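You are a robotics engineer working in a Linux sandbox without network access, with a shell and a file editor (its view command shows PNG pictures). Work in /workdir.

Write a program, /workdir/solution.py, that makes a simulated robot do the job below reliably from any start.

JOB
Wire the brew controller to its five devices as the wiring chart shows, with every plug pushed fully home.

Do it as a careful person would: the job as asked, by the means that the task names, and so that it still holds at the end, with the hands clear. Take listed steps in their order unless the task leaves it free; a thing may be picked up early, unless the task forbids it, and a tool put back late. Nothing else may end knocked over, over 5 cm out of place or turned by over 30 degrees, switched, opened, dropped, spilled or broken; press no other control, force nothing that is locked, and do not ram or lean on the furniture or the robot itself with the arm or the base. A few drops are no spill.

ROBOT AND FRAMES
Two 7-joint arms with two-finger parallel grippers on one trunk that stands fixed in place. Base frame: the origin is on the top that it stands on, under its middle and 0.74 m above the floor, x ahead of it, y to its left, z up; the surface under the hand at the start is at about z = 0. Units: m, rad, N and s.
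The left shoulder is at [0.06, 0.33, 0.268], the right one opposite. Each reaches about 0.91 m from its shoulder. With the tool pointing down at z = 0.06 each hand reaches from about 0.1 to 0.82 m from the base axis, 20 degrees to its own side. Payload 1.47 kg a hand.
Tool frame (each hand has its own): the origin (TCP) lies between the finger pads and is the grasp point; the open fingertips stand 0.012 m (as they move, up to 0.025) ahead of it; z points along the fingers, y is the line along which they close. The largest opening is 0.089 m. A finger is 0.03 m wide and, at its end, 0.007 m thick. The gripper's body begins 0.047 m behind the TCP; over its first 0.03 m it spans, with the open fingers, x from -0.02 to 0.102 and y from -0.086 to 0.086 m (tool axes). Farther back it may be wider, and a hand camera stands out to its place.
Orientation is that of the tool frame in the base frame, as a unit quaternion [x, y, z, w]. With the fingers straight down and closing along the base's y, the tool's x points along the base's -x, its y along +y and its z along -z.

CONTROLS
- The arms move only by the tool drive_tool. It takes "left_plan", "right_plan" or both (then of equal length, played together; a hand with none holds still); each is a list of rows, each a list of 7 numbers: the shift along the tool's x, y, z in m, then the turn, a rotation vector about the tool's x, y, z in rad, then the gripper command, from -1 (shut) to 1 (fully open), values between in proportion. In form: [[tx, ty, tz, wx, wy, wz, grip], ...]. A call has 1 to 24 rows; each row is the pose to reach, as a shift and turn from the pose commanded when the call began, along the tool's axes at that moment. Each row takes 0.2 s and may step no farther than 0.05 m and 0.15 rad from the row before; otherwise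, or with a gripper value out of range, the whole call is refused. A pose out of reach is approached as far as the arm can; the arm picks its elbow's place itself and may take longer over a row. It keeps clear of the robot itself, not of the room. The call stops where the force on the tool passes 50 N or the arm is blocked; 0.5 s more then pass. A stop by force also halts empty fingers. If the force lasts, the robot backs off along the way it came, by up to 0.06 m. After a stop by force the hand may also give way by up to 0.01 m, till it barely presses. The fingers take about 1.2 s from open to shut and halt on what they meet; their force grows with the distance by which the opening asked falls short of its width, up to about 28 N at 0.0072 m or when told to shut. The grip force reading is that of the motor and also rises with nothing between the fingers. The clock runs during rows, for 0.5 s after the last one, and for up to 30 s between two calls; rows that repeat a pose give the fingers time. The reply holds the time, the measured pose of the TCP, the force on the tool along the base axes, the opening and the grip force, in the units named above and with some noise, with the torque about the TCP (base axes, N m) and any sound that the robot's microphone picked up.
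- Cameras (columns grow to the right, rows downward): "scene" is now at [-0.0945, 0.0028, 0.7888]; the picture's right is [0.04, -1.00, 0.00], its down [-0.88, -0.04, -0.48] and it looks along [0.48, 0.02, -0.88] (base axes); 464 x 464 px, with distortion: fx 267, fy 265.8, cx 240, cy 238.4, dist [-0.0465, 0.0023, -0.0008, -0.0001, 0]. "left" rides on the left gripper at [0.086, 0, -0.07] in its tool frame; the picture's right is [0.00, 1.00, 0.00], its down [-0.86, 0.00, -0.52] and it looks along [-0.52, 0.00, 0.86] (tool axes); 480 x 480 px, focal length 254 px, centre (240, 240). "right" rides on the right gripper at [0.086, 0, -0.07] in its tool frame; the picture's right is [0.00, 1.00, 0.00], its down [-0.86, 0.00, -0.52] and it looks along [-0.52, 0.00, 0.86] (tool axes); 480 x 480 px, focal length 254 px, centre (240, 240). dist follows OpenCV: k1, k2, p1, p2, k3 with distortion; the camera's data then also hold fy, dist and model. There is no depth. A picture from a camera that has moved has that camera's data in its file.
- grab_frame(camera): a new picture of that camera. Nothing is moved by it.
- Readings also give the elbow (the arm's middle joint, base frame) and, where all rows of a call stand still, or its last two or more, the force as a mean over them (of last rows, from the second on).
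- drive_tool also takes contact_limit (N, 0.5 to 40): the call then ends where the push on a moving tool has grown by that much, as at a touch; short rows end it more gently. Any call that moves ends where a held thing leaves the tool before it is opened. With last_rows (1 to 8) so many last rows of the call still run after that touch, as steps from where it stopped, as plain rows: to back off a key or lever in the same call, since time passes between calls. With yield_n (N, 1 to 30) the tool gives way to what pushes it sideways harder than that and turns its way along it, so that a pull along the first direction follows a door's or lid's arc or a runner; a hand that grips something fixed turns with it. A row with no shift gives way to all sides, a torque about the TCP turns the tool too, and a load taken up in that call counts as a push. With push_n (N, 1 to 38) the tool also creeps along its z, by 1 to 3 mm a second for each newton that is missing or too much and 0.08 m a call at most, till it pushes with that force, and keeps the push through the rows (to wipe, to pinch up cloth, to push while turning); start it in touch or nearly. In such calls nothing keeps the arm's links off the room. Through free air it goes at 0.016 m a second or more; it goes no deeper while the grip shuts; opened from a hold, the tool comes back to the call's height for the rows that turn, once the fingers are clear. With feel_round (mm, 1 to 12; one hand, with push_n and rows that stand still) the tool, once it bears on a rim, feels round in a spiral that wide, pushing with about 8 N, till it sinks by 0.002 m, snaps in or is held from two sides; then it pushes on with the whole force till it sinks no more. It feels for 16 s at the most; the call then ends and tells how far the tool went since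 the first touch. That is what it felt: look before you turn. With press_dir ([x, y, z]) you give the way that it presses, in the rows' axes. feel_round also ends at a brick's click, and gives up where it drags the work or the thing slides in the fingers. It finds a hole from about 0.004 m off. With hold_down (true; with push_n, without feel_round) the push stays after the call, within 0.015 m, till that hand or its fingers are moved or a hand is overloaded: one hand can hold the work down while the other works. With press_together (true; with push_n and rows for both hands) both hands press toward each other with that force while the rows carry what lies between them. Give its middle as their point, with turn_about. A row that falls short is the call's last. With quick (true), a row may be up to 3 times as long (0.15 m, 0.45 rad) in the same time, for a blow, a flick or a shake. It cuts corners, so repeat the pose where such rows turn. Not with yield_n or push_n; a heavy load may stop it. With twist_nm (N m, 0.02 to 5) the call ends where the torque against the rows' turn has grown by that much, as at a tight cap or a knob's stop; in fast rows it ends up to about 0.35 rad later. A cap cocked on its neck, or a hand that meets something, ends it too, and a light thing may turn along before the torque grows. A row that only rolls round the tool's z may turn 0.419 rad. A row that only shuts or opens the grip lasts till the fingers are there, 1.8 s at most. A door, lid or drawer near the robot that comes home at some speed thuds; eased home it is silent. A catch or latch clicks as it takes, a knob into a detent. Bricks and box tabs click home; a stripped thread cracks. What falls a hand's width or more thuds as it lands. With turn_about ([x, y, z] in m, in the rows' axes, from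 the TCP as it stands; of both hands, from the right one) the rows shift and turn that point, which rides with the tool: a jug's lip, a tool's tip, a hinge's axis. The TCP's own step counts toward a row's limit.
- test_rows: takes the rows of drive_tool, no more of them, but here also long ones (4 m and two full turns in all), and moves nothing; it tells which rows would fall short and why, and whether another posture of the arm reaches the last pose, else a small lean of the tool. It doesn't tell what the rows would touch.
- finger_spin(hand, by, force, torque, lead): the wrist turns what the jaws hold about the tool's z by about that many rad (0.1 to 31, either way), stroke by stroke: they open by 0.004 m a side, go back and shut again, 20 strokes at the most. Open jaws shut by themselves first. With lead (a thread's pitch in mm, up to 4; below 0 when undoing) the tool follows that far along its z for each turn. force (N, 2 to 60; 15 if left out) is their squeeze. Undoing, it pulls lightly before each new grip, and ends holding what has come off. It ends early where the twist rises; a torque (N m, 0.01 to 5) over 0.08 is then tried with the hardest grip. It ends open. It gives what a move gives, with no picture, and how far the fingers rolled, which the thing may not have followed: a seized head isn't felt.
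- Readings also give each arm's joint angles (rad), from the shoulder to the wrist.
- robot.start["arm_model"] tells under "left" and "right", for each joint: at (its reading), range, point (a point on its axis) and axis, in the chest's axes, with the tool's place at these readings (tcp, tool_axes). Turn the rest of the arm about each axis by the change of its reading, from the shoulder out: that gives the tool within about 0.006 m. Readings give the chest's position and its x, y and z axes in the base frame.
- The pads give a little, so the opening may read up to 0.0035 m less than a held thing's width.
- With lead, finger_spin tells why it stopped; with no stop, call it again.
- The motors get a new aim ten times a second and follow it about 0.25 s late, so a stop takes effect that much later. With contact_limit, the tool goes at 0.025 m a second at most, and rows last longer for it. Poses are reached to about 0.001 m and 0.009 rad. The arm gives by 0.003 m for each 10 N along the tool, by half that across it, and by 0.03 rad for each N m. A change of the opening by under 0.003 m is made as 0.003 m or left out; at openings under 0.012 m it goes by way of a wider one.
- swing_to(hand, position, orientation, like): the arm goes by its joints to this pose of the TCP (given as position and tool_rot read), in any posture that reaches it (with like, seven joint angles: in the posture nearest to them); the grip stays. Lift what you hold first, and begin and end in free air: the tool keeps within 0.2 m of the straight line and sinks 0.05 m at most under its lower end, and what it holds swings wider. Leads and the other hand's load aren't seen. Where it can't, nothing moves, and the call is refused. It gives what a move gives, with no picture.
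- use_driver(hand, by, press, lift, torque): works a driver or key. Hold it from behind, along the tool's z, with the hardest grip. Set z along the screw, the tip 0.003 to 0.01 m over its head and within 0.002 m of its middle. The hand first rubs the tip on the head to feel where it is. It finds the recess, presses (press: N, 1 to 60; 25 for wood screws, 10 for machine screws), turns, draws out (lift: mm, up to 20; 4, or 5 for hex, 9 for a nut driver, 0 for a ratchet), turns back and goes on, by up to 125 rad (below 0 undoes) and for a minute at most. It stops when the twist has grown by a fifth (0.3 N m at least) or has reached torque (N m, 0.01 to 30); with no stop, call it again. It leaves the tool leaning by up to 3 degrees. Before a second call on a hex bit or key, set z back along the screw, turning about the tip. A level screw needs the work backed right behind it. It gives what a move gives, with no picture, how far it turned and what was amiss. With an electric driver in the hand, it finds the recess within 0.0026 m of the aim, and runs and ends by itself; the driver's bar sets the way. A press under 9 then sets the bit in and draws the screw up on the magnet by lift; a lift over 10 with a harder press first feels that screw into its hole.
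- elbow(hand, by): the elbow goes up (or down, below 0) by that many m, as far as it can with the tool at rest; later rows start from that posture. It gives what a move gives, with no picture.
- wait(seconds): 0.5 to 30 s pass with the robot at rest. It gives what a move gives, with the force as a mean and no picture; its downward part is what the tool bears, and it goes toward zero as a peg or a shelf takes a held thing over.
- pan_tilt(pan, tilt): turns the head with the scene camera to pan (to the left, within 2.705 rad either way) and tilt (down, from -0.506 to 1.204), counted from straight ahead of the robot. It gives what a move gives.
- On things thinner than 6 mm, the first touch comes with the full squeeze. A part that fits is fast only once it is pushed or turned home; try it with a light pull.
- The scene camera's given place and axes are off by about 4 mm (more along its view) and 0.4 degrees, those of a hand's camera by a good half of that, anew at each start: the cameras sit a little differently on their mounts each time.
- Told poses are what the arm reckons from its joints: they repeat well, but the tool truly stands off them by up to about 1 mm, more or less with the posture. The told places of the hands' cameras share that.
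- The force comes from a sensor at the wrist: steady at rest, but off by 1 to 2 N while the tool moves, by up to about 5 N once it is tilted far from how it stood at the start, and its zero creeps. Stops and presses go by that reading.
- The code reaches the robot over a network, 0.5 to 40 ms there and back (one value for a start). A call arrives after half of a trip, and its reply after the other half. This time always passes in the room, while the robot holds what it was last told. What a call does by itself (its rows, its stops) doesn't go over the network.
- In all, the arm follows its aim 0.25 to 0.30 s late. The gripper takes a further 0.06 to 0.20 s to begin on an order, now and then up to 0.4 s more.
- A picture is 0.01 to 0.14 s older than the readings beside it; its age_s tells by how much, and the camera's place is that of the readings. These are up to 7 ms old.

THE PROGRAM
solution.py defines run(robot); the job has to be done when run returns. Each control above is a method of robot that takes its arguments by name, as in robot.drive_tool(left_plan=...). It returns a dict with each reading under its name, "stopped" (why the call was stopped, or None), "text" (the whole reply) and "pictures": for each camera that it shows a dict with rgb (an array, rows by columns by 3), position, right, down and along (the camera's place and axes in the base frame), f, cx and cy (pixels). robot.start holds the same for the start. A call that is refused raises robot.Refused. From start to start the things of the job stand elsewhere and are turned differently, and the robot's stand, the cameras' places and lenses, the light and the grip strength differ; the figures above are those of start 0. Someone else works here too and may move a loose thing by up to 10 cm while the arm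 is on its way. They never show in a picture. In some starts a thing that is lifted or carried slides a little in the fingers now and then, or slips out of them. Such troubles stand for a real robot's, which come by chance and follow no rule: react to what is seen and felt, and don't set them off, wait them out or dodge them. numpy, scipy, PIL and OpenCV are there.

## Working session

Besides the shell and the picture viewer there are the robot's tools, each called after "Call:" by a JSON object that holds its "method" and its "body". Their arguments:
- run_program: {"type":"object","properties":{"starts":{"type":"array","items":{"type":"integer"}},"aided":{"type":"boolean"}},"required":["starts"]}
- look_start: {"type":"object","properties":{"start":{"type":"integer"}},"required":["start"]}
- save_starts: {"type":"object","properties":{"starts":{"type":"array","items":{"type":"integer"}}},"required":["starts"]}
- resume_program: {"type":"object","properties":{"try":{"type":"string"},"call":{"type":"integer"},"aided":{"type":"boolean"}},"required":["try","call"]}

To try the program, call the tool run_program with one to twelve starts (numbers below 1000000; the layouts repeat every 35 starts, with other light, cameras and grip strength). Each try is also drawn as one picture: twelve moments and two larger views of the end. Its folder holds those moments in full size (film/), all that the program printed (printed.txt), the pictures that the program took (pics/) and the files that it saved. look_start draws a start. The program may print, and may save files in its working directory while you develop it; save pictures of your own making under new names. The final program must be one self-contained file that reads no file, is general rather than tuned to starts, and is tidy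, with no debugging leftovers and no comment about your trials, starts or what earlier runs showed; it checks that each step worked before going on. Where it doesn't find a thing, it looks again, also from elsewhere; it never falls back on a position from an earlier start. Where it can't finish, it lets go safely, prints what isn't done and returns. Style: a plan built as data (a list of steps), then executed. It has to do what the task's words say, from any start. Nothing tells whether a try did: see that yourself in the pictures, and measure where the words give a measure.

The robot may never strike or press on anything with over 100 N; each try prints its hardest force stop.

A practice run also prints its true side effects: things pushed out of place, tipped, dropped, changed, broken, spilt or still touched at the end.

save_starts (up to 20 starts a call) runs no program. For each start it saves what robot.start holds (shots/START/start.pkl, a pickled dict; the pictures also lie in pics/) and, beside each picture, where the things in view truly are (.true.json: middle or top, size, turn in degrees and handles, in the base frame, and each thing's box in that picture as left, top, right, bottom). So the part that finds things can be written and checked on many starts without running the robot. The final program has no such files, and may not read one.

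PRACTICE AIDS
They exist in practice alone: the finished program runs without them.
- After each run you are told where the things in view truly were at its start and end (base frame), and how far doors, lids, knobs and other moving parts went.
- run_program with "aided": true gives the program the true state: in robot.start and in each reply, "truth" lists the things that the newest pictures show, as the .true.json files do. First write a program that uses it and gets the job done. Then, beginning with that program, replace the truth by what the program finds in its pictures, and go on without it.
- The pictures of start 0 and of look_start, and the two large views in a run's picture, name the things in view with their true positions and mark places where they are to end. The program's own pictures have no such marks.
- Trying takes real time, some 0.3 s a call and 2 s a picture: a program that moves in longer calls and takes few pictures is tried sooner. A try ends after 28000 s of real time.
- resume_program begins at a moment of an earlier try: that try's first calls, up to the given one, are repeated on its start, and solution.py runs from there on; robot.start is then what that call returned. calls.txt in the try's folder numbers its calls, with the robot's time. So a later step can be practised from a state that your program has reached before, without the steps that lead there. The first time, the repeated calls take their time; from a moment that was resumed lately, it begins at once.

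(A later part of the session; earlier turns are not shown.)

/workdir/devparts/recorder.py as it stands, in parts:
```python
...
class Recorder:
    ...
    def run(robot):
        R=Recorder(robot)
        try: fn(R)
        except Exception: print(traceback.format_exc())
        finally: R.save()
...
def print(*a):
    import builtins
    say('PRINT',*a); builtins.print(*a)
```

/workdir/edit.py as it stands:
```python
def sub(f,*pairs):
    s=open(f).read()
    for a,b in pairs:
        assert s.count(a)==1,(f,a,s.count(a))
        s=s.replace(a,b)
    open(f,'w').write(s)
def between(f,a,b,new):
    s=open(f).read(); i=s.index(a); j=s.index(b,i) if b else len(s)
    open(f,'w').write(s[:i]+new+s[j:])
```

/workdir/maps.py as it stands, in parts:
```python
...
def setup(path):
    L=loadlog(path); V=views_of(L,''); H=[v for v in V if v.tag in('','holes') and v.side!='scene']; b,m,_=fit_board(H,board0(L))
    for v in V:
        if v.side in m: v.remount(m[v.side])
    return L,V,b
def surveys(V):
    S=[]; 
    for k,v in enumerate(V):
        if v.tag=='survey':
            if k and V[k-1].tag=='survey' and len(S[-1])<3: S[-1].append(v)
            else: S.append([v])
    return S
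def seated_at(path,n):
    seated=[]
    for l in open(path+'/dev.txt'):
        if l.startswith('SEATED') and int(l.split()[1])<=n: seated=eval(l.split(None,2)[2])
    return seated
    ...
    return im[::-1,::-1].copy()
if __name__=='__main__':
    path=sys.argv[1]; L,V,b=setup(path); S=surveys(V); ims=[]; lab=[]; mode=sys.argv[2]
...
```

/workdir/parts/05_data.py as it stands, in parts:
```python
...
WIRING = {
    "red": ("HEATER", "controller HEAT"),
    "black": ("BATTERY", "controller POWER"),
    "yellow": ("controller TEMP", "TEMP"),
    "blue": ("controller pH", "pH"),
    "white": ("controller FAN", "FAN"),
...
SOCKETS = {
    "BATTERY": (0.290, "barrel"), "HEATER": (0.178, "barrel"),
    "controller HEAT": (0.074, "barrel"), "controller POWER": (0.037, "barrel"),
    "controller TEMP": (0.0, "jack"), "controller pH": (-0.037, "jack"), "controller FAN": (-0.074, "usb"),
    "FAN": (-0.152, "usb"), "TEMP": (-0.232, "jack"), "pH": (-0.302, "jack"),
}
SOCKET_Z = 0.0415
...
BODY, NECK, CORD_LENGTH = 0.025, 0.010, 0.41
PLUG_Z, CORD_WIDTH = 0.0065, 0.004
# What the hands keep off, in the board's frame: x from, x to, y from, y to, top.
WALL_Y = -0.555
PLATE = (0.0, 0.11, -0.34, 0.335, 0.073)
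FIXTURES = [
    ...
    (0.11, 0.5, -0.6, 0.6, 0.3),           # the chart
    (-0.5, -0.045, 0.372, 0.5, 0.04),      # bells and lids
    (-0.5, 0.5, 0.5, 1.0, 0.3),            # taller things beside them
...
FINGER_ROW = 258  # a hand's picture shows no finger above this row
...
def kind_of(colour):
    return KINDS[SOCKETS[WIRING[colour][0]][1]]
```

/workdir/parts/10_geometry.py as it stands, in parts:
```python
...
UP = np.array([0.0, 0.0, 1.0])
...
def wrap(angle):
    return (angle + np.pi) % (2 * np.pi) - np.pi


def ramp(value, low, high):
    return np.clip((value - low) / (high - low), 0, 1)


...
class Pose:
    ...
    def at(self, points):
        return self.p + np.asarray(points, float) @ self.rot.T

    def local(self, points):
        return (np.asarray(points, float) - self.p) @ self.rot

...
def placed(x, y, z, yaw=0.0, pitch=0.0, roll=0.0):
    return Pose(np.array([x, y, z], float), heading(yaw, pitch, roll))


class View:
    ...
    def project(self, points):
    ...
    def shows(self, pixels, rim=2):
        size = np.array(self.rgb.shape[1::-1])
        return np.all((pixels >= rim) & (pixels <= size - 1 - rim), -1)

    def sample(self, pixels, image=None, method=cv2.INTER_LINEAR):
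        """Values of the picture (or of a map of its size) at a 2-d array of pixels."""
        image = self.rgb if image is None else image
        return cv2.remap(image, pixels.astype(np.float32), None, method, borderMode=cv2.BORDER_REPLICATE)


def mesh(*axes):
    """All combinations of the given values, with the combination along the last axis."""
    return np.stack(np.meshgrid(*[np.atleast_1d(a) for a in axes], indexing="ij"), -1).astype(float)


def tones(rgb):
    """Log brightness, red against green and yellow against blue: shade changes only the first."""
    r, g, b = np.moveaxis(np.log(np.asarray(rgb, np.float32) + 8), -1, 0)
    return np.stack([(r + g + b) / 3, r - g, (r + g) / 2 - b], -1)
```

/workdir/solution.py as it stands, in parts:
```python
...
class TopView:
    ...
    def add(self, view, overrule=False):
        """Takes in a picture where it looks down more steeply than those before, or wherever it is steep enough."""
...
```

View /workdir/tmp/a.png

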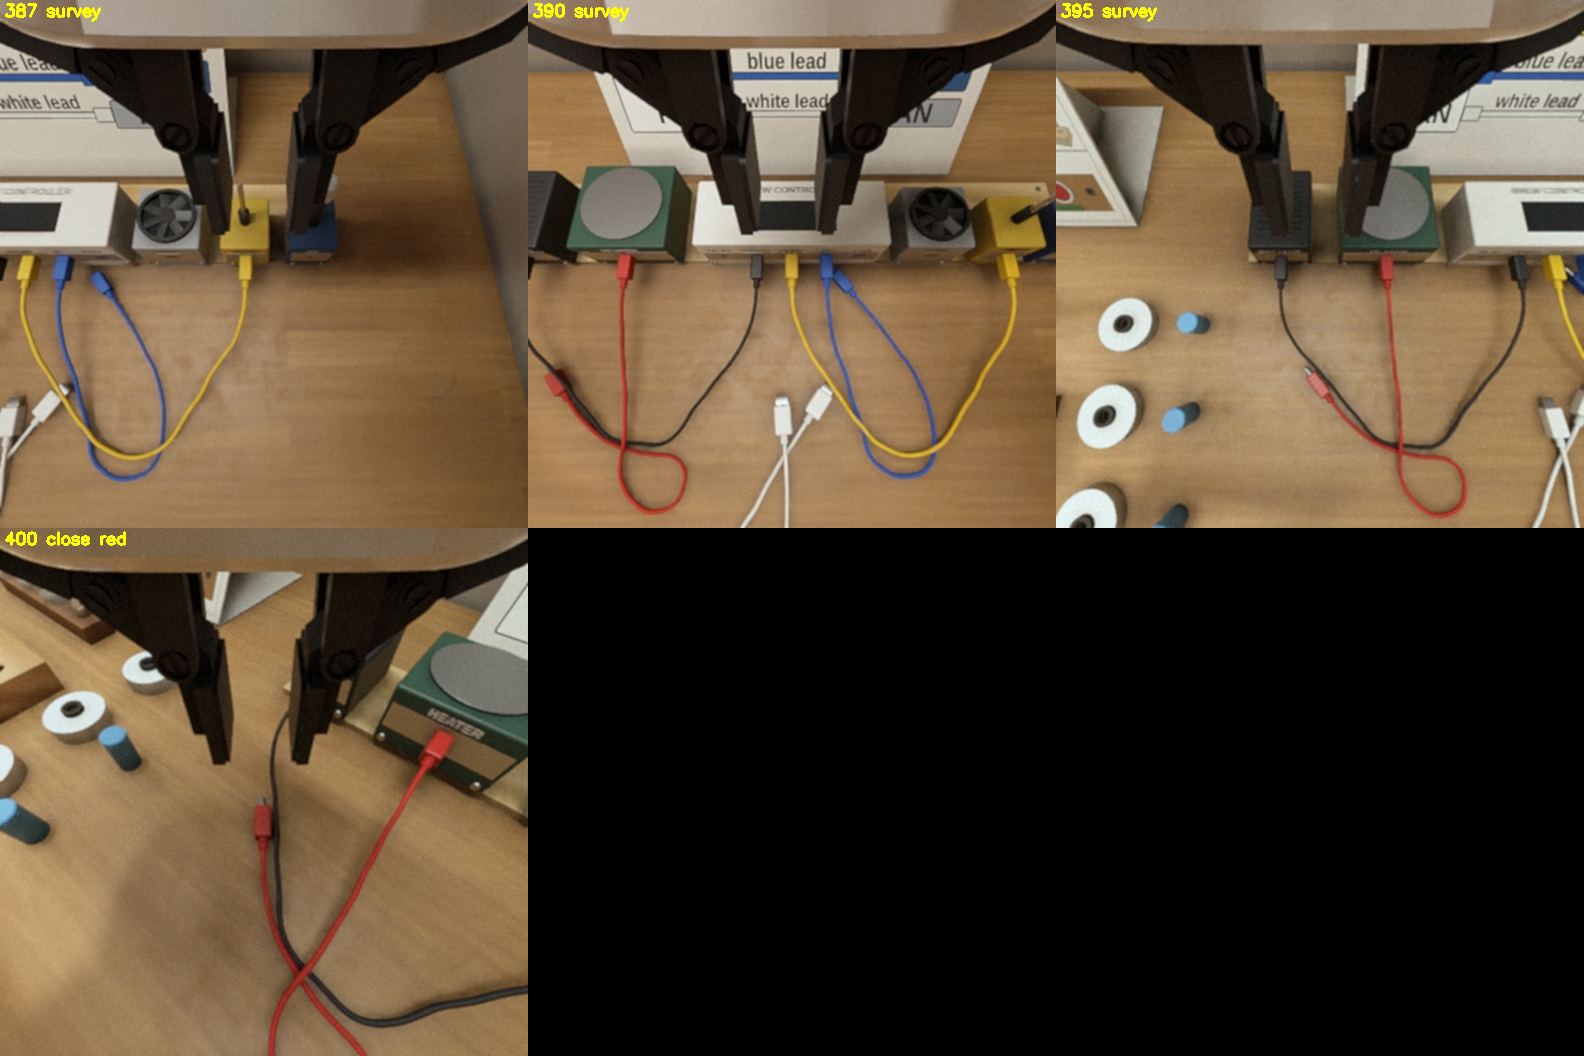

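View /workdir/tmp/b.png

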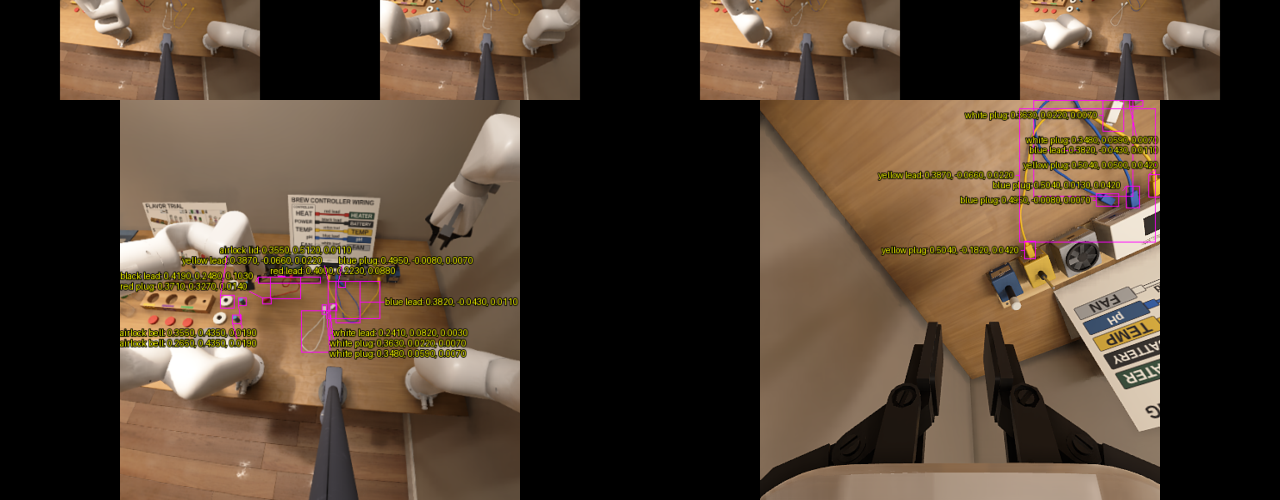

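```bash
cd /workdir && mkdir -p old && cp -r parts old/parts_v1 && cat > parts/30_table.py <<'E'
# ---------------------------------------------------------------- seeing the leads

CELL = 0.001


def read(layer, corner, points, beyond=0.0):
    """Values of a map at points; the map's cell (0, 0) lies at the corner."""
    cells = ((points[..., :2] - corner) / CELL)[..., ::-1].astype(np.float32)
    values = cv2.remap(layer, cells.reshape(-1, *cells.shape[-2:]), None, cv2.INTER_LINEAR, borderValue=beyond)
    return values.reshape(points.shape[:-1])


def disc(size):
    return cv2.getStructuringElement(cv2.MORPH_ELLIPSE, (size, size))


def against_table(picture, seen, near):
    """A picture's tones less those of the bare table close by, as brightness, hue and fullness of colour."""
    contrast = picture - np.median(picture[seen & near], 0)
    light, redness, warmth = np.moveaxis(contrast, -1, 0)
    contrast = np.dstack([light, redness - 0.5 * warmth, warmth + 0.3 * light])
    bare = seen & np.all(np.abs(contrast[..., 1:]) < (0.09, 0.22), -1) & (warmth > -0.26)
    weight = cv2.erode(bare.astype(np.uint8), np.ones((3, 3))).astype(np.float32)[..., None]
    blurred = cv2.GaussianBlur(np.dstack([contrast * weight, weight]), (0, 0), 9)
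    return (contrast - blurred[..., :3] / (blurred[..., 3:] + 0.01)) * seen[..., None]


def sort_colours(contrast):
    """For each lead colour, the share of each cell that shows it."""
    def share(strength, least):
        return ramp(strength / np.maximum(cv2.dilate(strength, np.ones((7, 7))), least), 0.3, 0.85)

    light, hue, full = np.moveaxis(cv2.GaussianBlur(contrast, (0, 0), 0.7), -1, 0)
    blue = cv2.dilate(ramp(-full - 0.25 * np.abs(light), 0.56, 0.68), np.ones((5, 5)))
    dark = -full + np.clip(0.4 * (-light - 0.25), 0, np.maximum(-1.5 * full, 0))
    return {"red": share(hue, 0.42),
            "yellow": share(np.minimum(-2 * hue, full), 0.36),
            "blue": share(-full, 0.9) * blue,
            "black": share(dark, 0.46) * ramp(-light, -0.02, 0.1) * (1 - blue),
            "white": share(np.minimum(light, 0.4 * light - 1.3 * full), 0.36) * (1 - blue)}


class Sight:
    """A hand's picture laid on a level plane of the board's frame, as maps of where each lead's colour shows."""

    def __init__(self, view, board, z=PLUG_Z):
        self.view, self.z, self.eye = view, z, board.local(view.eye.p)
        reach = self.eye[2] - z
        self.corner = np.maximum(self.eye[:2] - reach, (-0.36, -0.5))
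        end = np.minimum(self.eye[:2] + reach, (0.08, 0.48))
        cells = mesh(*[np.arange(a, b, CELL) for a, b in zip(self.corner, end)], z)[:, :, 0]
        pixels, x, y = view.project(board.at(cells)), cells[..., 0], cells[..., 1]
        plate = (x > -0.001) & (y > PLATE[2]) & (y < PLATE[3])
        self.seen = view.shows(pixels) & (pixels[..., 1] < FINGER_ROW) & ~plate
        near = np.linalg.norm(self.slant(cells), axis=-1) < 0.8
        self.shares = sort_colours(against_table(tones(view.sample(pixels)), self.seen, near))
        self.whole = {colour: self.mended(colour) for colour in self.shares}

    def mended(self, colour):
        """A colour's map with the gaps filled where other cords run across it."""
        others = sum(layer for other, layer in self.shares.items() if other != colour)
        bridged = cv2.morphologyEx(self.shares[colour], cv2.MORPH_CLOSE, disc(11))
        return np.maximum(self.shares[colour], np.minimum(bridged, cv2.dilate(others, disc(5))))

    def slant(self, points):
        """How far points seem shifted in the map for each metre that they lie above its plane."""
        return (points[..., :2] - self.eye[:2]) / (self.eye[2] - points[..., 2:])

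    def on_plane(self, points):
        return points[..., :2] + (points[..., 2:] - self.z) * self.slant(points)

    def read(self, layer, points, beyond=0.0):
        return read(layer, self.corner, self.on_plane(points), beyond)

    def sees(self, point):
        around = point + mesh((-0.012, 0.0), (-0.012, 0.012), 0).reshape(-1, 3)
        return self.read(self.seen.astype(np.float32), around).min() > 0.5

    def trace_cord(self, colour, plug, most=50):
        """Points of the map 4 mm apart along a plug's cord, for as far as it can be followed."""
        front, here = self.on_plane(plug.at([(0, 0, 0), (-BODY - NECK, 0, 0)]))
        way = np.arctan2(*(here - front)[::-1])
        layer, course, hidden = cv2.GaussianBlur(self.shares[colour], (0, 0), 1.2), [], 0
        while len(course) < most and hidden < 6:
            bends = np.linspace(-0.45, 0.45, 19)
            rays = np.stack([np.cos(way + bends), np.sin(way + bends)], -1)
            seen = read(layer, self.corner, here + rays[:, None] * np.array([0.004, 0.008, 0.012, 0.016])[:, None])
            best = (seen @ (0.4, 0.3, 0.2, 0.1) - 0.2 * np.abs(bends)).argmax()
            here, way = here + 0.004 * rays[best], way + bends[best]
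            hidden = 0 if seen[best, 0] > 0.35 else hidden + 1
            course.append(here)
        return np.array(course[:len(course) - hidden]).reshape(-1, 2)

    def without(self, plug, cord=20):
        """The colours' maps less a plug and so many points of its cord."""
        def blank(points, size):
            for row, column in np.round((points - self.corner) / CELL).astype(int):
                cv2.circle(keep, (int(column), int(row)), size, 0, -1)

        kind, keep = kind_of(plug.colour), np.ones(self.seen.shape, np.float32)
        body = mesh(np.arange(-BODY, 0.001, 0.003), np.linspace(-0.5, 0.5, 5) * kind.width, (-PLUG_Z, 0, PLUG_Z))
        blank(self.on_plane(plug.pose.at(body.reshape(-1, 3))), 3)
        blank(self.on_plane(plug.pose.at(mesh(np.arange(-BODY - NECK, kind.tip, 0.002), 0, 0)[:, 0, 0])), 7)
        blank(self.trace_cord(plug.colour, plug.pose, cord), 5)
        alike = {"white": "black", "black": "white"}.get(plug.colour)
        return {colour: layer * keep if colour in (plug.colour, alike) else layer
                for colour, layer in self.shares.items()}


# ---------------------------------------------------------------- finding the plugs
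# A fit is the (x, y, z, yaw, pitch) of the middle of a plug's body.

@dataclass(eq=False)
class Plug:
    """A plug as seen, with the sight that shows it best and its cord's course in that sight."""
    colour: str
    fit: np.ndarray
    score: float
    sight: Sight

    def __post_init__(self):
        self.middle = self.fit[:3]
        self.pose = placed(*self.fit) @ placed(BODY / 2, 0, 0)
        self.cord = self.sight.trace_cord(self.colour, self.pose)

    def ray(self):
        """The places where the plug's middle would be if it lay higher than it seems."""
        return self.middle + np.outer(np.arange(0, 0.036, 0.003), np.r_[-self.sight.slant(self.middle), 1])

    def apart(self, other):
        return np.linalg.norm(self.ray()[:, :2] - other.ray()[:, :2], axis=1).min()


def outline(kind, lean=(0.0, 0.0)):
    """Points round the middle of a plug, weighted up inside it and down outside; `lean` is its top's offset."""
    points = mesh(np.arange(-0.024, 0.022, 0.001), np.arange(-0.016, 0.0161, 0.001), 0).reshape(-1, 3)
    x, y = points[:, 0], np.abs(points[:, 1])
    outside = np.maximum(x, y - 0.0035)
    for share in (-0.5, 0.25, 1.0):
        beyond = np.abs(points[:, :2] - share * np.asarray(lean)) - (BODY / 2, kind.width / 2)
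        outside = np.minimum(outside, beyond.max(-1))
    used = (outside < 0.004) & ~((x > 0) & (outside > 0) & (y < kind.tip_width / 2 + 0.001))
    weights = (-np.tanh(outside / 0.001) * np.where(y < 0.003, 0.3, 1.0))[used]
    return points[used], weights / weights.clip(0).sum()


def best_fit(sights, colour, fits, like=None):
    """The fit whose outline covers the colour best, and how well; the outline is that of the fit `like`."""
    fits, scores = fits.reshape(-1, 5).copy(), 0.0
    fits[:, 2] = np.maximum(fits[:, 2], PLUG_Z + 0.011 * np.abs(fits[:, 4]))
    axes = Rotation.from_euler("ZY", fits[:, 3:] * (1, -1)).as_matrix().transpose(0, 2, 1)
    for sight in sights:
        eye = UP if like is None else placed(*like).local(sight.eye)
        points, weights = outline(kind_of(colour), -PLUG_Z * eye[:2] / max(eye[2], 0.6 * np.linalg.norm(eye)))
        scores = scores + sight.read(sight.whole[colour], fits[:, None, :3] + points @ axes) @ weights
    return fits[scores.argmax()], scores.max() / len(sights)


def settle(sights, colour, fit, flat=True):
    """Improves a fit in ever smaller steps."""
    for step in (0.002, 0.0015, 0.001, 0.0007, 0.0004, 0.0002):
        near = step * np.array([0, -1, 1])
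        lift = 0 if flat else near
        fit, score = best_fit(sights, colour, fit + mesh(near, near, lift, 50 * near, 80 * lift), fit)
    return fit, score


def plugs_in(sight, colour, seated):
    """What looks like a loose plug of a colour in one sight; the cord tells which way round each lies."""
    blobs = cv2.GaussianBlur(sight.whole[colour], (0, 0), 4)
    peaks = np.argwhere((blobs > 0.42) & (blobs == ndimage.maximum_filter(blobs, 15)))
    taken = [sight.on_plane(np.array([-BODY / 2, SOCKETS[socket][0], SOCKET_Z])) for socket in seated]
    near, found = 0.003 * np.arange(-2, 3), []
    for peak in sorted(peaks, key=lambda peak: -blobs[tuple(peak)])[:12]:
        fits = (*(sight.corner + CELL * peak), 0, 0, 0) + mesh(near, near, PLUG_Z, np.arange(24) * np.pi / 12, 0)
        rough, score = best_fit([sight], colour, fits)
        if score > 0.3 and all(np.linalg.norm(rough[:2] - point) > 0.0125 for point in taken):
            ways = [Plug(colour, *settle([sight], colour, rough + (0, 0, 0, flip, 0)), sight) for flip in (0, np.pi)]
            found.append(max(ways, key=lambda plug: plug.score + 0.02 * min(len(plug.cord), 10)))
    return [plug for plug in found if plug.score > 0.4 and len(plug.cord) >= 2]


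def loose_plugs(sights, colour, seated):
    """The loose plugs of a colour that the sights show, the likeliest first."""
    def merit(plug):
        return plug.score - 0.15 * np.linalg.norm(plug.sight.slant(plug.middle)) + 0.02 * min(len(plug.cord), 8)

    kept = []
    for plug in sorted((plug for sight in sights for plug in plugs_in(sight, colour, seated)), key=merit)[::-1]:
        if all(plug.apart(other) > 0.011 for other in kept):
            kept.append(plug)
    return kept


def measure(sights, plug):
    """A plug's pose from several sights: flat on the table, unless they agree far better on another."""
    sights = [sight for sight in sights if sight.sees(plug.middle)] or [plug.sight]
    flat = np.r_[plug.sight.on_plane(plug.middle), PLUG_Z, plug.fit[3], 0]
    fit, score = settle(sights, plug.colour, flat)
    if len(sights) > 1:
        spots = np.pad(Plug(plug.colour, flat, 0, plug.sight).ray(), ((0, 0), (0, 2)))
        turns = mesh(0, 0, 0, flat[3] + np.arange(-0.3, 0.31, 0.1), np.arange(-0.6, 0.61, 0.2)).reshape(-1, 1, 5)
        raised = settle(sights, plug.colour, best_fit(sights, plug.colour, spots + turns, flat)[0], flat=False)
        if raised[1] > score + 0.05:
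            fit, score = raised
    return Plug(plug.colour, fit, score, max(sights, key=lambda sight: best_fit([sight], plug.colour, fit, fit)[1]))


def seat_gap(sight, colour, socket):
    """How far a plug stands out of its socket, and how plainly it shows; for a sight at the sockets' height."""
    middle = np.array([-BODY / 2, SOCKETS[socket][0], SOCKET_Z])
    points, weights = outline(kind_of(colour), PLUG_Z * sight.slant(middle))
    rear = points[:, 0] < 0
    shifts = mesh(np.arange(-0.014, 0.004, 0.0005), np.arange(-0.002, 0.0021, 0.0005), 0).reshape(-1, 1, 3)
    scores = sight.read(sight.whole[colour], middle + shifts + points[rear]) @ weights[rear]
    return -shifts[scores.argmax(), 0, 0], scores.max() / weights[rear].clip(0).sum()


E
cat > t30.py <<'E'
# detection on all logged surveys vs truth
from maps import *
from collections import Counter
def truth_at(L,ns):
    out={}
    for n,name,kw,r,tag in L:
        if n in ns:
            for t in r.get('truth') or []:
                if t['name'].endswith(' plug'): out[(t['name'],*np.round(np.array(t['centre'])/0.004).astype(int))]=t
    T=[]
    for t in out.values():
        if all(u['name']!=t['name'] or np.linalg.norm(np.subtract(u['centre'],t['centre']))>0.006 for u in T): T.append(t)
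    return T
if __name__=='__main__':
  stats=Counter(); t0=time.time()
  for path in sys.argv[1:]:
    L,V,b=setup(path); seen=set()
    for s in surveys(V):
        if len(s)<3: continue
        seated=seated_at(path,s[-1].n); S=[Sight(v,b) for v in s]; T=truth_at(L,[v.n for v in s])
        for c in WIRING:
            st=[k for k in WIRING[c] if k in seated]
            if len(st)==2: continue
            P=loose_plugs(S,c,st); need=2-len(st)
            TT=[(t,b.local(t['centre'])) for t in T if t['name']==c+' plug']; TT=[(t,q) for t,q in TT if not(abs(q[2]-SOCKET_Z)<0.002 and q[0]>-0.02)]
            used=set()
            for k,p in enumerate(P):
                d=[np.linalg.norm(p.ray()[:,:2]-q[:2],axis=1).min() for t,q in TT]
                ok=len(d) and min(d)<0.008 and int(np.argmin(d)) not in used
                if ok and k<need:
                    used.add(int(np.argmin(d))); t,q=TT[int(np.argmin(d))]; stats['ok']+=1
                    e=abs(np.degrees(wrap(p.pose.yaw-np.radians(t['yaw']+90))))
                    key=(c,*np.round(q,2))
                    if (p.score<0.6 or e>12) and key not in seen: print(path[5:],s[-1].n,c,'weak %.2f yawerr %d'%(p.score,e),np.round(q,3),t['tilt'],len(p.cord))
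                    seen.add(key)
                elif k<need or p.score>0.5: print(path[5:],s[-1].n,c,'FALSE' if k<need else 'extra','%.2f'%p.score,np.round(p.middle[:2],3),len(p.cord)); stats['false' if k<need else 'extra']+=1
            for k,(t,q) in enumerate(TT):
                if k not in used: print(path[5:],s[-1].n,c,'MISS',np.round(q,3),t['tilt']); stats['miss']+=1
  print(stats,time.time()-t0)
E
python t30.py runs/015_start4 runs/015_start8 > tmp/o1.txt 2>&1 & python t30.py runs/015_start1 runs/015_start2 runs/014_start0 > tmp/o2.txt 2>&1; wait; cat tmp/o1.txt tmp/o2.txt | head -90
```

```text
015_start4 289 black extra 0.50 [-0.014  0.04 ] 50
015_start8 84 white extra 0.60 [-0.088  0.468] 17
015_start8 174 white extra 0.60 [-0.088  0.468] 17
015_start8 395 blue extra 0.71 [-0.014 -0.011] 50
Counter({'ok': 149, 'extra': 4}) 133.18692898750305
015_start1 443 yellow extra 0.64 [-0.014 -0.259] 27
015_start1 506 blue weak 0.89 yawerr 173 [-0.132 -0.137  0.016] 107 14
015_start1 536 yellow weak 0.59 yawerr 1 [-0.105 -0.122  0.007] 91 50
015_start1 536 blue weak 0.88 yawerr 179 [-0.134 -0.159  0.013] 67 40
015_start2 460 yellow weak 0.74 yawerr 90 [-0.08  -0.267  0.01 ] 69 50
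015_start2 534 yellow weak 0.84 yawerr 139 [-0.111 -0.28   0.013] 61 50
015_start2 727 yellow weak 0.83 yawerr 157 [-0.133 -0.315  0.013] 60 50
015_start2 727 yellow extra 0.51 [-0.177 -0.246] 25
015_start2 787 yellow weak 0.87 yawerr 179 [-0.167 -0.29   0.007] 90 48
014_start0 78 red FALSE 0.71 [-0.014  0.168] 50
014_start0 104 red FALSE 0.70 [-0.014  0.169] 50
014_start0 148 red FALSE 0.72 [-0.014  0.169] 50
014_start0 148 black FALSE 0.69 [-0.013  0.011] 47
014_start0 176 red FALSE 0.73 [-0.014  0.168] 50
014_start0 176 black FALSE 0.70 [-0.013  0.011] 48
014_start0 219 red FALSE 0.70 [-0.014  0.169] 50
014_start0 219 black FALSE 0.70 [-0.013  0.012] 50
014_start0 219 black FALSE 0.60 [-0.015  0.293] 50
014_start0 263 red FALSE 0.70 [-0.014  0.169] 50
014_start0 263 black FALSE 0.58 [-0.015  0.294] 50
014_start0 263 black FALSE 0.49 [-0.014  0.04 ] 50
014_start0 263 white FALSE 0.66 [-0.014 -0.14 ] 50
014_start0 309 red FALSE 0.71 [-0.014  0.169] 50
014_start0 309 black FALSE 0.70 [-0.013  0.012] 50
014_start0 309 black FALSE 0.62 [-0.015  0.294] 50
014_start0 309 yellow FALSE 0.59 [-0.015 -0.231] 50
014_start0 309 white FALSE 0.67 [-0.014 -0.14 ] 50
014_start0 356 red FALSE 0.71 [-0.014  0.168] 50
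014_start0 356 black FALSE 0.70 [-0.013  0.011] 32
014_start0 356 black FALSE 0.61 [-0.015  0.294] 50
014_start0 356 yellow FALSE 0.59 [-0.015 -0.231] 50
014_start0 356 blue FALSE 0.70 [-0.015 -0.043] 50
014_start0 356 white FALSE 0.68 [-0.014 -0.14 ] 50
014_start0 403 red FALSE 0.71 [-0.014  0.169] 50
014_start0 403 black FALSE 0.71 [-0.013  0.011] 27
014_start0 403 black FALSE 0.60 [-0.014  0.294] 50
014_start0 403 yellow FALSE 0.60 [-0.015 -0.002] 50
014_start0 403 yellow FALSE 0.59 [-0.015 -0.231] 50
014_start0 403 blue FALSE 0.68 [-0.014 -0.043] 50
014_start0 403 white FALSE 0.67 [-0.014 -0.14 ] 50
014_start0 451 red FALSE 0.70 [-0.014  0.169] 50
014_start0 451 black FALSE 0.71 [-0.013  0.011] 25
014_start0 451 black FALSE 0.58 [-0.015  0.293] 50
014_start0 451 yellow FALSE 0.59 [-0.015 -0.231] 50
014_start0 451 yellow FALSE 0.57 [-0.015 -0.001] 50
014_start0 451 blue FALSE 0.68 [-0.014 -0.042] 50
014_start0 451 white FALSE 0.67 [-0.014 -0.14 ] 50
014_start0 478 red FALSE 0.70 [-0.014  0.168] 50
014_start0 478 black FALSE 0.71 [-0.014  0.011] 50
014_start0 478 black FALSE 0.61 [-0.015  0.293] 50
014_start0 478 yellow FALSE 0.59 [-0.015 -0.231] 50
014_start0 478 yellow FALSE 0.53 [-0.015 -0.002] 50
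014_start0 478 blue FALSE 0.68 [-0.015 -0.043] 50
014_start0 478 white FALSE 0.74 [-0.014 -0.084] 50
014_start0 478 white FALSE 0.67 [-0.014 -0.14 ] 50
014_start0 532 red FALSE 0.68 [-0.014  0.169] 50
014_start0 532 red FALSE 0.68 [-0.014  0.082] 50
014_start0 532 black FALSE 0.70 [-0.014  0.012] 50
014_start0 532 black FALSE 0.58 [-0.015  0.293] 50
014_start0 532 yellow FALSE 0.60 [-0.015 -0.231] 50
014_start0 532 yellow FALSE 0.57 [-0.015 -0.001] 50
014_start0 532 blue FALSE 0.69 [-0.015 -0.042] 50
014_start0 532 white FALSE 0.72 [-0.014 -0.084] 50
014_start0 532 white FALSE 0.66 [-0.014 -0.14 ] 50
014_start0 561 red FALSE 0.70 [-0.014  0.169] 50
014_start0 561 red FALSE 0.71 [-0.014  0.052] 50
014_start0 561 black FALSE 0.61 [-0.015  0.294] 50
014_start0 561 black FALSE 0.68 [-0.013  0.012] 50
014_start0 561 yellow FALSE 0.59 [-0.015 -0.002] 50
014_start0 561 yellow FALSE 0.59 [-0.015 -0.231] 50
014_start0 561 blue FALSE 0.66 [-0.014 -0.042] 19
014_start0 561 white FALSE 0.67 [-0.014 -0.14 ] 50
014_start0 561 white FALSE 0.65 [-0.014 -0.051] 29
014_start0 593 red FALSE 0.70 [-0.014  0.169] 50
014_start0 593 red FALSE 0.66 [-0.014  0.082] 50
014_start0 593 black FALSE 0.63 [-0.015  0.293] 50
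014_start0 593 black FALSE 0.70 [-0.013  0.011] 50
014_start0 593 yellow FALSE 0.58 [-0.015 -0.231] 50
014_start0 593 yellow FALSE 0.56 [-0.015 -0.002] 50
014_start0 593 blue FALSE 0.69 [-0.015 -0.043] 23
014_start0 593 white FALSE 0.71 [-0.014 -0.084] 49
014_start0 593 white FALSE 0.67 [-0.014 -0.14 ] 50
014_start0 655 red FALSE 0.72 [-0.014  0.168] 50
014_start0 655 red FALSE 0.71 [-0.014  0.051] 50
014_start0 655 black FALSE 0.69 [-0.013  0.011] 50
```

```bash
cd /workdir && python - <<'E'
from edit import *
sub('parts/30_table.py',
("""    taken = [sight.on_plane(np.array([-BODY / 2, SOCKETS[socket][0], SOCKET_Z])) for socket in seated]
""","""    taken = np.array([(x, SOCKETS[socket][0], SOCKET_Z) for socket in seated for x in (-0.02, -0.008)])
    taken = sight.on_plane(taken.reshape(-1, 3))
"""),
("""        if score > 0.3 and all(np.linalg.norm(rough[:2] - point) > 0.0125 for point in taken):
""","""        if score > 0.3 and rough[1] < BELLS_Y and np.all(np.linalg.norm(rough[:2] - taken, axis=1) > 0.0125):
"""))
sub('parts/05_data.py',("WALL_Y = -0.555\n","WALL_Y, BELLS_Y = -0.555, 0.372\n"),("(-0.5, -0.045, 0.372, 0.5, 0.04),      #","(-0.5, -0.045, BELLS_Y, 0.5, 0.04),    #"))
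E
cat > t31.py <<'E'
from t30 import *
import cProfile,pstats
L,V,b=setup('runs/015_start4'); s=surveys(V)[3]
def f():
    S=[Sight(v,b) for v in s]
    return [loose_plugs(S,c,[]) for c in WIRING]
cProfile.run('f()','tmp/prof'); pstats.Stats('tmp/prof').sort_stats('tottime').print_stats(10)
E
python t31.py | tail -18 | cut -c1-150
cat > t32.py <<'E'
# multi-view measure vs truth
from t30 import *
for path in sys.argv[1:]:
    L,V,b=setup(path)
    for s in surveys(V):
        if len(s)<3: continue
        k=V.index(s[-1])+1
        if k>=len(V) or not V[k].tag.startswith('close'): continue
        c=V[k].tag.split()[1]; S=[Sight(v,b) for v in s+[V[k]]]; T=truth_at(L,[V[k].n])
        P=plugs_in(S[-1],c,[q for q in WIRING[c] if q in seated_at(path,s[-1].n)])
        if not P: print(V[k].n,c,'none'); continue
        h=b.local(V[k].hand.p); p=min(P,key=lambda p:np.linalg.norm(p.middle[:2]-h[:2])); m=measure(S,p)
        TT=[t for t in T if t['name']==c+' plug']
        if not TT: continue
        t=min(TT,key=lambda t:np.linalg.norm(b.local(t['centre'])-m.middle)); kd=kind_of(c)
        cen=m.pose.at((kd.tip-t['size'][2]/2,0,0))
        print(path[9:],V[k].n,c,sum(x.sees(p.middle) for x in S),'%.2f'%m.score,'err',np.round((cen-b.local(t['centre']))@m.pose.rot*1000,1),'yaw %d'%np.degrees(wrap(m.pose.yaw-np.radians(t['yaw']+90))),'pitch %d'%np.degrees(m.fit[4]),'true',t['tilt'],t['centre'][2])
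E
python t32.py runs/015_start1 runs/015_start8 > tmp/o1.txt 2>&1 & python t32.py runs/015_start2 runs/014_start0 > tmp/o2.txt 2>&1; wait; cat tmp/o1.txt tmp/o2.txt
```

```text
         226695 function calls (226672 primitive calls) in 3.851 seconds

   Ordered by: internal time
   List reduced from 223 to 10 due to restriction <10>

   ncalls  tottime  percall  cumtime  percall filename:lineno(function)
      529    0.746    0.001    2.953    0.006 <string>:469(best_fit)
      685    0.720    0.001    0.720    0.001 <string>:387(slant)
      622    0.480    0.001    1.184    0.002 <string>:391(on_plane)
     2512    0.324    0.000    0.702    0.000 <string>:328(read)
     2515    0.237    0.000    0.237    0.000 {remap}
     2778    0.188    0.000    0.188    0.000 {method 'reduce' of 'numpy.ufunc' objects}
     5565    0.187    0.000    0.187    0.000 {method 'astype' of 'numpy.ndarray' objects}
       99    0.135    0.001    0.135    0.001 {GaussianBlur}
      529    0.099    0.000    0.276    0.001 <string>:456(outline)
       15    0.071    0.005    0.071    0.005 {morphologyEx}


start1 41 white 3 0.84 err [ 2.1 -0.1 -0.6] yaw 0 pitch 0 true 90 0.007
start1 88 white 3 0.86 err [ 1.4  0.  -0.6] yaw 0 pitch 0 true 90 0.007
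start1 136 blue 3 0.85 err [ 1.2 -0.3 -0.6] yaw 0 pitch 0 true 90 0.007
start1 184 red 2 0.87 err [-0.1 -0.6 -0.6] yaw 0 pitch 0 true 90 0.007
start1 235 yellow 2 0.83 err [ 1.   0.3 -0.6] yaw 0 pitch 0 true 90 0.007
start1 282 blue 4 0.78 err [ 0.9 -0.9 -0.6] yaw 0 pitch 0 true 90 0.007
start1 310 red 3 0.78 err [-0.3  0.4 -0.6] yaw 0 pitch 0 true 90 0.007
start1 357 black 4 0.70 err [ 0.5  0.4 -0.6] yaw 0 pitch 0 true 90 0.007
start1 401 black 3 0.68 err [-0.5  0.9 -0.6] yaw 0 pitch 0 true 90 0.007
start1 448 blue 3 0.83 err [-0.4 -0.9  0.9] yaw 1 pitch -17 true 78 0.01
start1 483 blue 3 0.40 err [-33.6  19.9  28.6] yaw 34 pitch 28 true 72 0.01
start1 513 blue 3 0.83 err [ 0.  -0.1 -0.7] yaw 178 pitch 23 true 107 0.016
start1 546 yellow 3 0.31 err [-65.3 -14.2  -0.6] yaw -8 pitch 0 true 91 0.007
start1 570 yellow 3 0.36 err [-91.9  25.8  23.4] yaw 29 pitch 22 true 90 0.042
start1 594 yellow 3 0.30 err [-65.5 -14.1  -0.6] yaw -8 pitch 0 true 91 0.007
start1 618 yellow 3 0.30 err [-64.8 -14.9  -0.6] yaw -8 pitch 0 true 91 0.007
start1 642 yellow 3 0.31 err [-65.9 -15.1  -0.6] yaw -8 pitch 0 true 91 0.007
start1 666 yellow 3 0.30 err [-65.3 -14.8  -0.6] yaw -8 pitch 0 true 91 0.007
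start1 685 yellow 3 0.71 err [ 1.  -0.5 -0.6] yaw 1 pitch 0 true 91 0.007
start1 739 blue 4 0.35 err [  4.4 -40.5  43.9] yaw -62 pitch -60 true 31 0.022
start1 758 blue 3 0.21 err [ 20.3 -25.7 -15.6] yaw -92 pitch 0 true 31 0.022
start1 777 blue 4 0.33 err [  3.2 -40.7  45.3] yaw -62 pitch -60 true 31 0.022
start1 796 blue 4 0.32 err [ 12.8 -30.9  47.4] yaw -78 pitch -60 true 31 0.022
start1 814 blue 3 0.52 err [ 3.5  0.4 -7. ] yaw -45 pitch -34 true 31 0.022
846 blue none
start8 40 black 3 0.77 err [-0.1  1.2 -0.5] yaw 0 pitch 0 true 90 0.007
start8 90 black 3 0.81 err [-0.1  1.4 -0.5] yaw 0 pitch 0 true 90 0.007
start8 134 red 2 0.85 err [-1.3  0.9 -0.5] yaw 0 pitch 0 true 90 0.007
start8 179 blue 4 0.85 err [-0.   0.6 -0.5] yaw 0 pitch 0 true 90 0.007
start8 227 blue 3 0.86 err [ 0.9  1.2 -0.5] yaw 0 pitch 0 true 90 0.007
start8 253 yellow 2 0.85 err [-0.4  0.2 -0.5] yaw 0 pitch 0 true 90 0.007
start8 300 white 3 0.65 err [-0.1  2.2 -0.5] yaw 3 pitch 0 true 90 0.007
start8 329 yellow 3 0.80 err [-0.2  0.9 -0.5] yaw 0 pitch 0 true 90 0.007
start8 377 white 3 0.84 err [-0.   0.4 -0.5] yaw 0 pitch 0 true 90 0.007
start8 400 red 3 0.82 err [-1.   0.6 -0.5] yaw 0 pitch 0 true 90 0.007
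start2 48 white 3 0.85 err [ 2.8  0.7 -0.4] yaw 0 pitch 0 true 90 0.007
start2 106 white 3 0.86 err [ 2.1  0.2 -0.4] yaw 0 pitch 0 true 90 0.007
start2 162 yellow 3 0.77 err [ 1.5  0.7 -0.4] yaw 0 pitch 0 true 90 0.007
start2 217 blue 3 0.86 err [ 0.7 -1.1 -0.4] yaw 0 pitch 0 true 90 0.007
start2 275 blue 4 0.82 err [ 1.3 -0.7 -0.4] yaw 0 pitch 0 true 90 0.007
start2 329 black 4 0.73 err [ 0.6 -0.7 -0.4] yaw 0 pitch 0 true 90 0.007
start2 382 black 3 0.75 err [ 0.4 -0.9 -0.4] yaw 0 pitch 0 true 90 0.007
start2 429 yellow 3 0.31 err [-83.3   7.8  -0.4] yaw 10 pitch 0 true 90 0.007
start2 468 yellow 3 0.66 err [ 0.1 -0.8 -0.6] yaw 90 pitch -18 true 69 0.01
start2 538 red 3 0.80 err [ 1.2 -0.3 -0.4] yaw 0 pitch 0 true 90 0.007
start2 573 red 3 0.85 err [ 0.6 -1.2 -0.4] yaw 0 pitch 0 true 90 0.007
start2 622 red 2 0.85 err [ 0.3  0.1 -0.4] yaw 0 pitch 0 true 90 0.007
start2 672 yellow 2 0.82 err [ 1.1 -0.6 -0.3] yaw 134 pitch -36 true 61 0.013
start2 732 yellow 2 0.81 err [ 0.8  0.6 -0.5] yaw 147 pitch -36 true 60 0.013
start2 792 yellow 2 0.83 err [ 1.7  0.1 -0.4] yaw -179 pitch 0 true 90 0.007
start0 38 red 3 0.81 err [ 0.6 -1.6 -0.6] yaw 0 pitch 0 true 90 0.007
start0 82 blue 4 0.84 err [ 0.3 -1.5 -0.6] yaw 0 pitch 0 true 90 0.007
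start0 108 black 3 0.78 err [ 0.5 -1.4 -0.6] yaw 0 pitch 0 true 90 0.007
start0 153 black 3 0.78 err [-0.2 -1.5 -0.6] yaw 0 pitch 0 true 90 0.007
start0 182 black 3 0.76 err [ 0.4 -2.  -0.6] yaw 0 pitch 0 true 89 0.007
start0 223 white 3 0.82 err [ 1.2 -0.3 -0.6] yaw 0 pitch 0 true 90 0.007
start0 269 yellow 2 0.84 err [-0.2 -0.7 -0.6] yaw 0 pitch 0 true 90 0.007
start0 313 blue 3 0.84 err [-0.1 -0.8 -0.6] yaw 0 pitch 0 true 90 0.007
start0 360 yellow 3 0.80 err [-0.4 -0.7 -0.6] yaw 0 pitch 0 true 90 0.007
start0 409 white 3 0.86 err [ 1.1 -0.4 -0.6] yaw 0 pitch 0 true 90 0.007
start0 455 red 3 0.76 err [ 0.3 -1.2 -0.6] yaw 0 pitch 0 true 90 0.007
start0 483 red 3 0.83 err [ 0.1 -0.9 -1.6] yaw 0 pitch 0 true 81 0.008
start0 537 blue 3 0.30 err [-51.2 -17.3  -1.6] yaw -15 pitch 0 true 84 0.008
start0 569 blue 3 0.82 err [ 0.7  0.4 -0.9] yaw 0 pitch -16 true 69 0.01
start0 602 blue 3 0.80 err [ 1.5 -0.3 -2.6] yaw -1 pitch 0 true 84 0.009
start0 665 blue 3 0.77 err [-0.3 -1.3 -2.6] yaw -1 pitch 0 true 88 0.009
start0 692 blue 3 0.79 err [-0.4 -0.8 -2.6] yaw -1 pitch 0 true 88 0.009
start0 722 blue 3 0.79 err [-0.5 -1.4 -2.6] yaw -3 pitch 0 true 88 0.009
start0 748 blue 3 0.82 err [-0.6 -0.4 -2.6] yaw -3 pitch 0 true 88 0.009
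start0 780 blue 3 0.81 err [-0.2 -1.7 -2.6] yaw -2 pitch 0 true 88 0.009
start0 811 blue 3 0.81 err [-0.2 -1.  -2.6] yaw 0 pitch 0 true 88 0.009
start0 837 blue 3 0.83 err [-1.2 -0.5 -2.6] yaw -2 pitch 0 true 88 0.009
```

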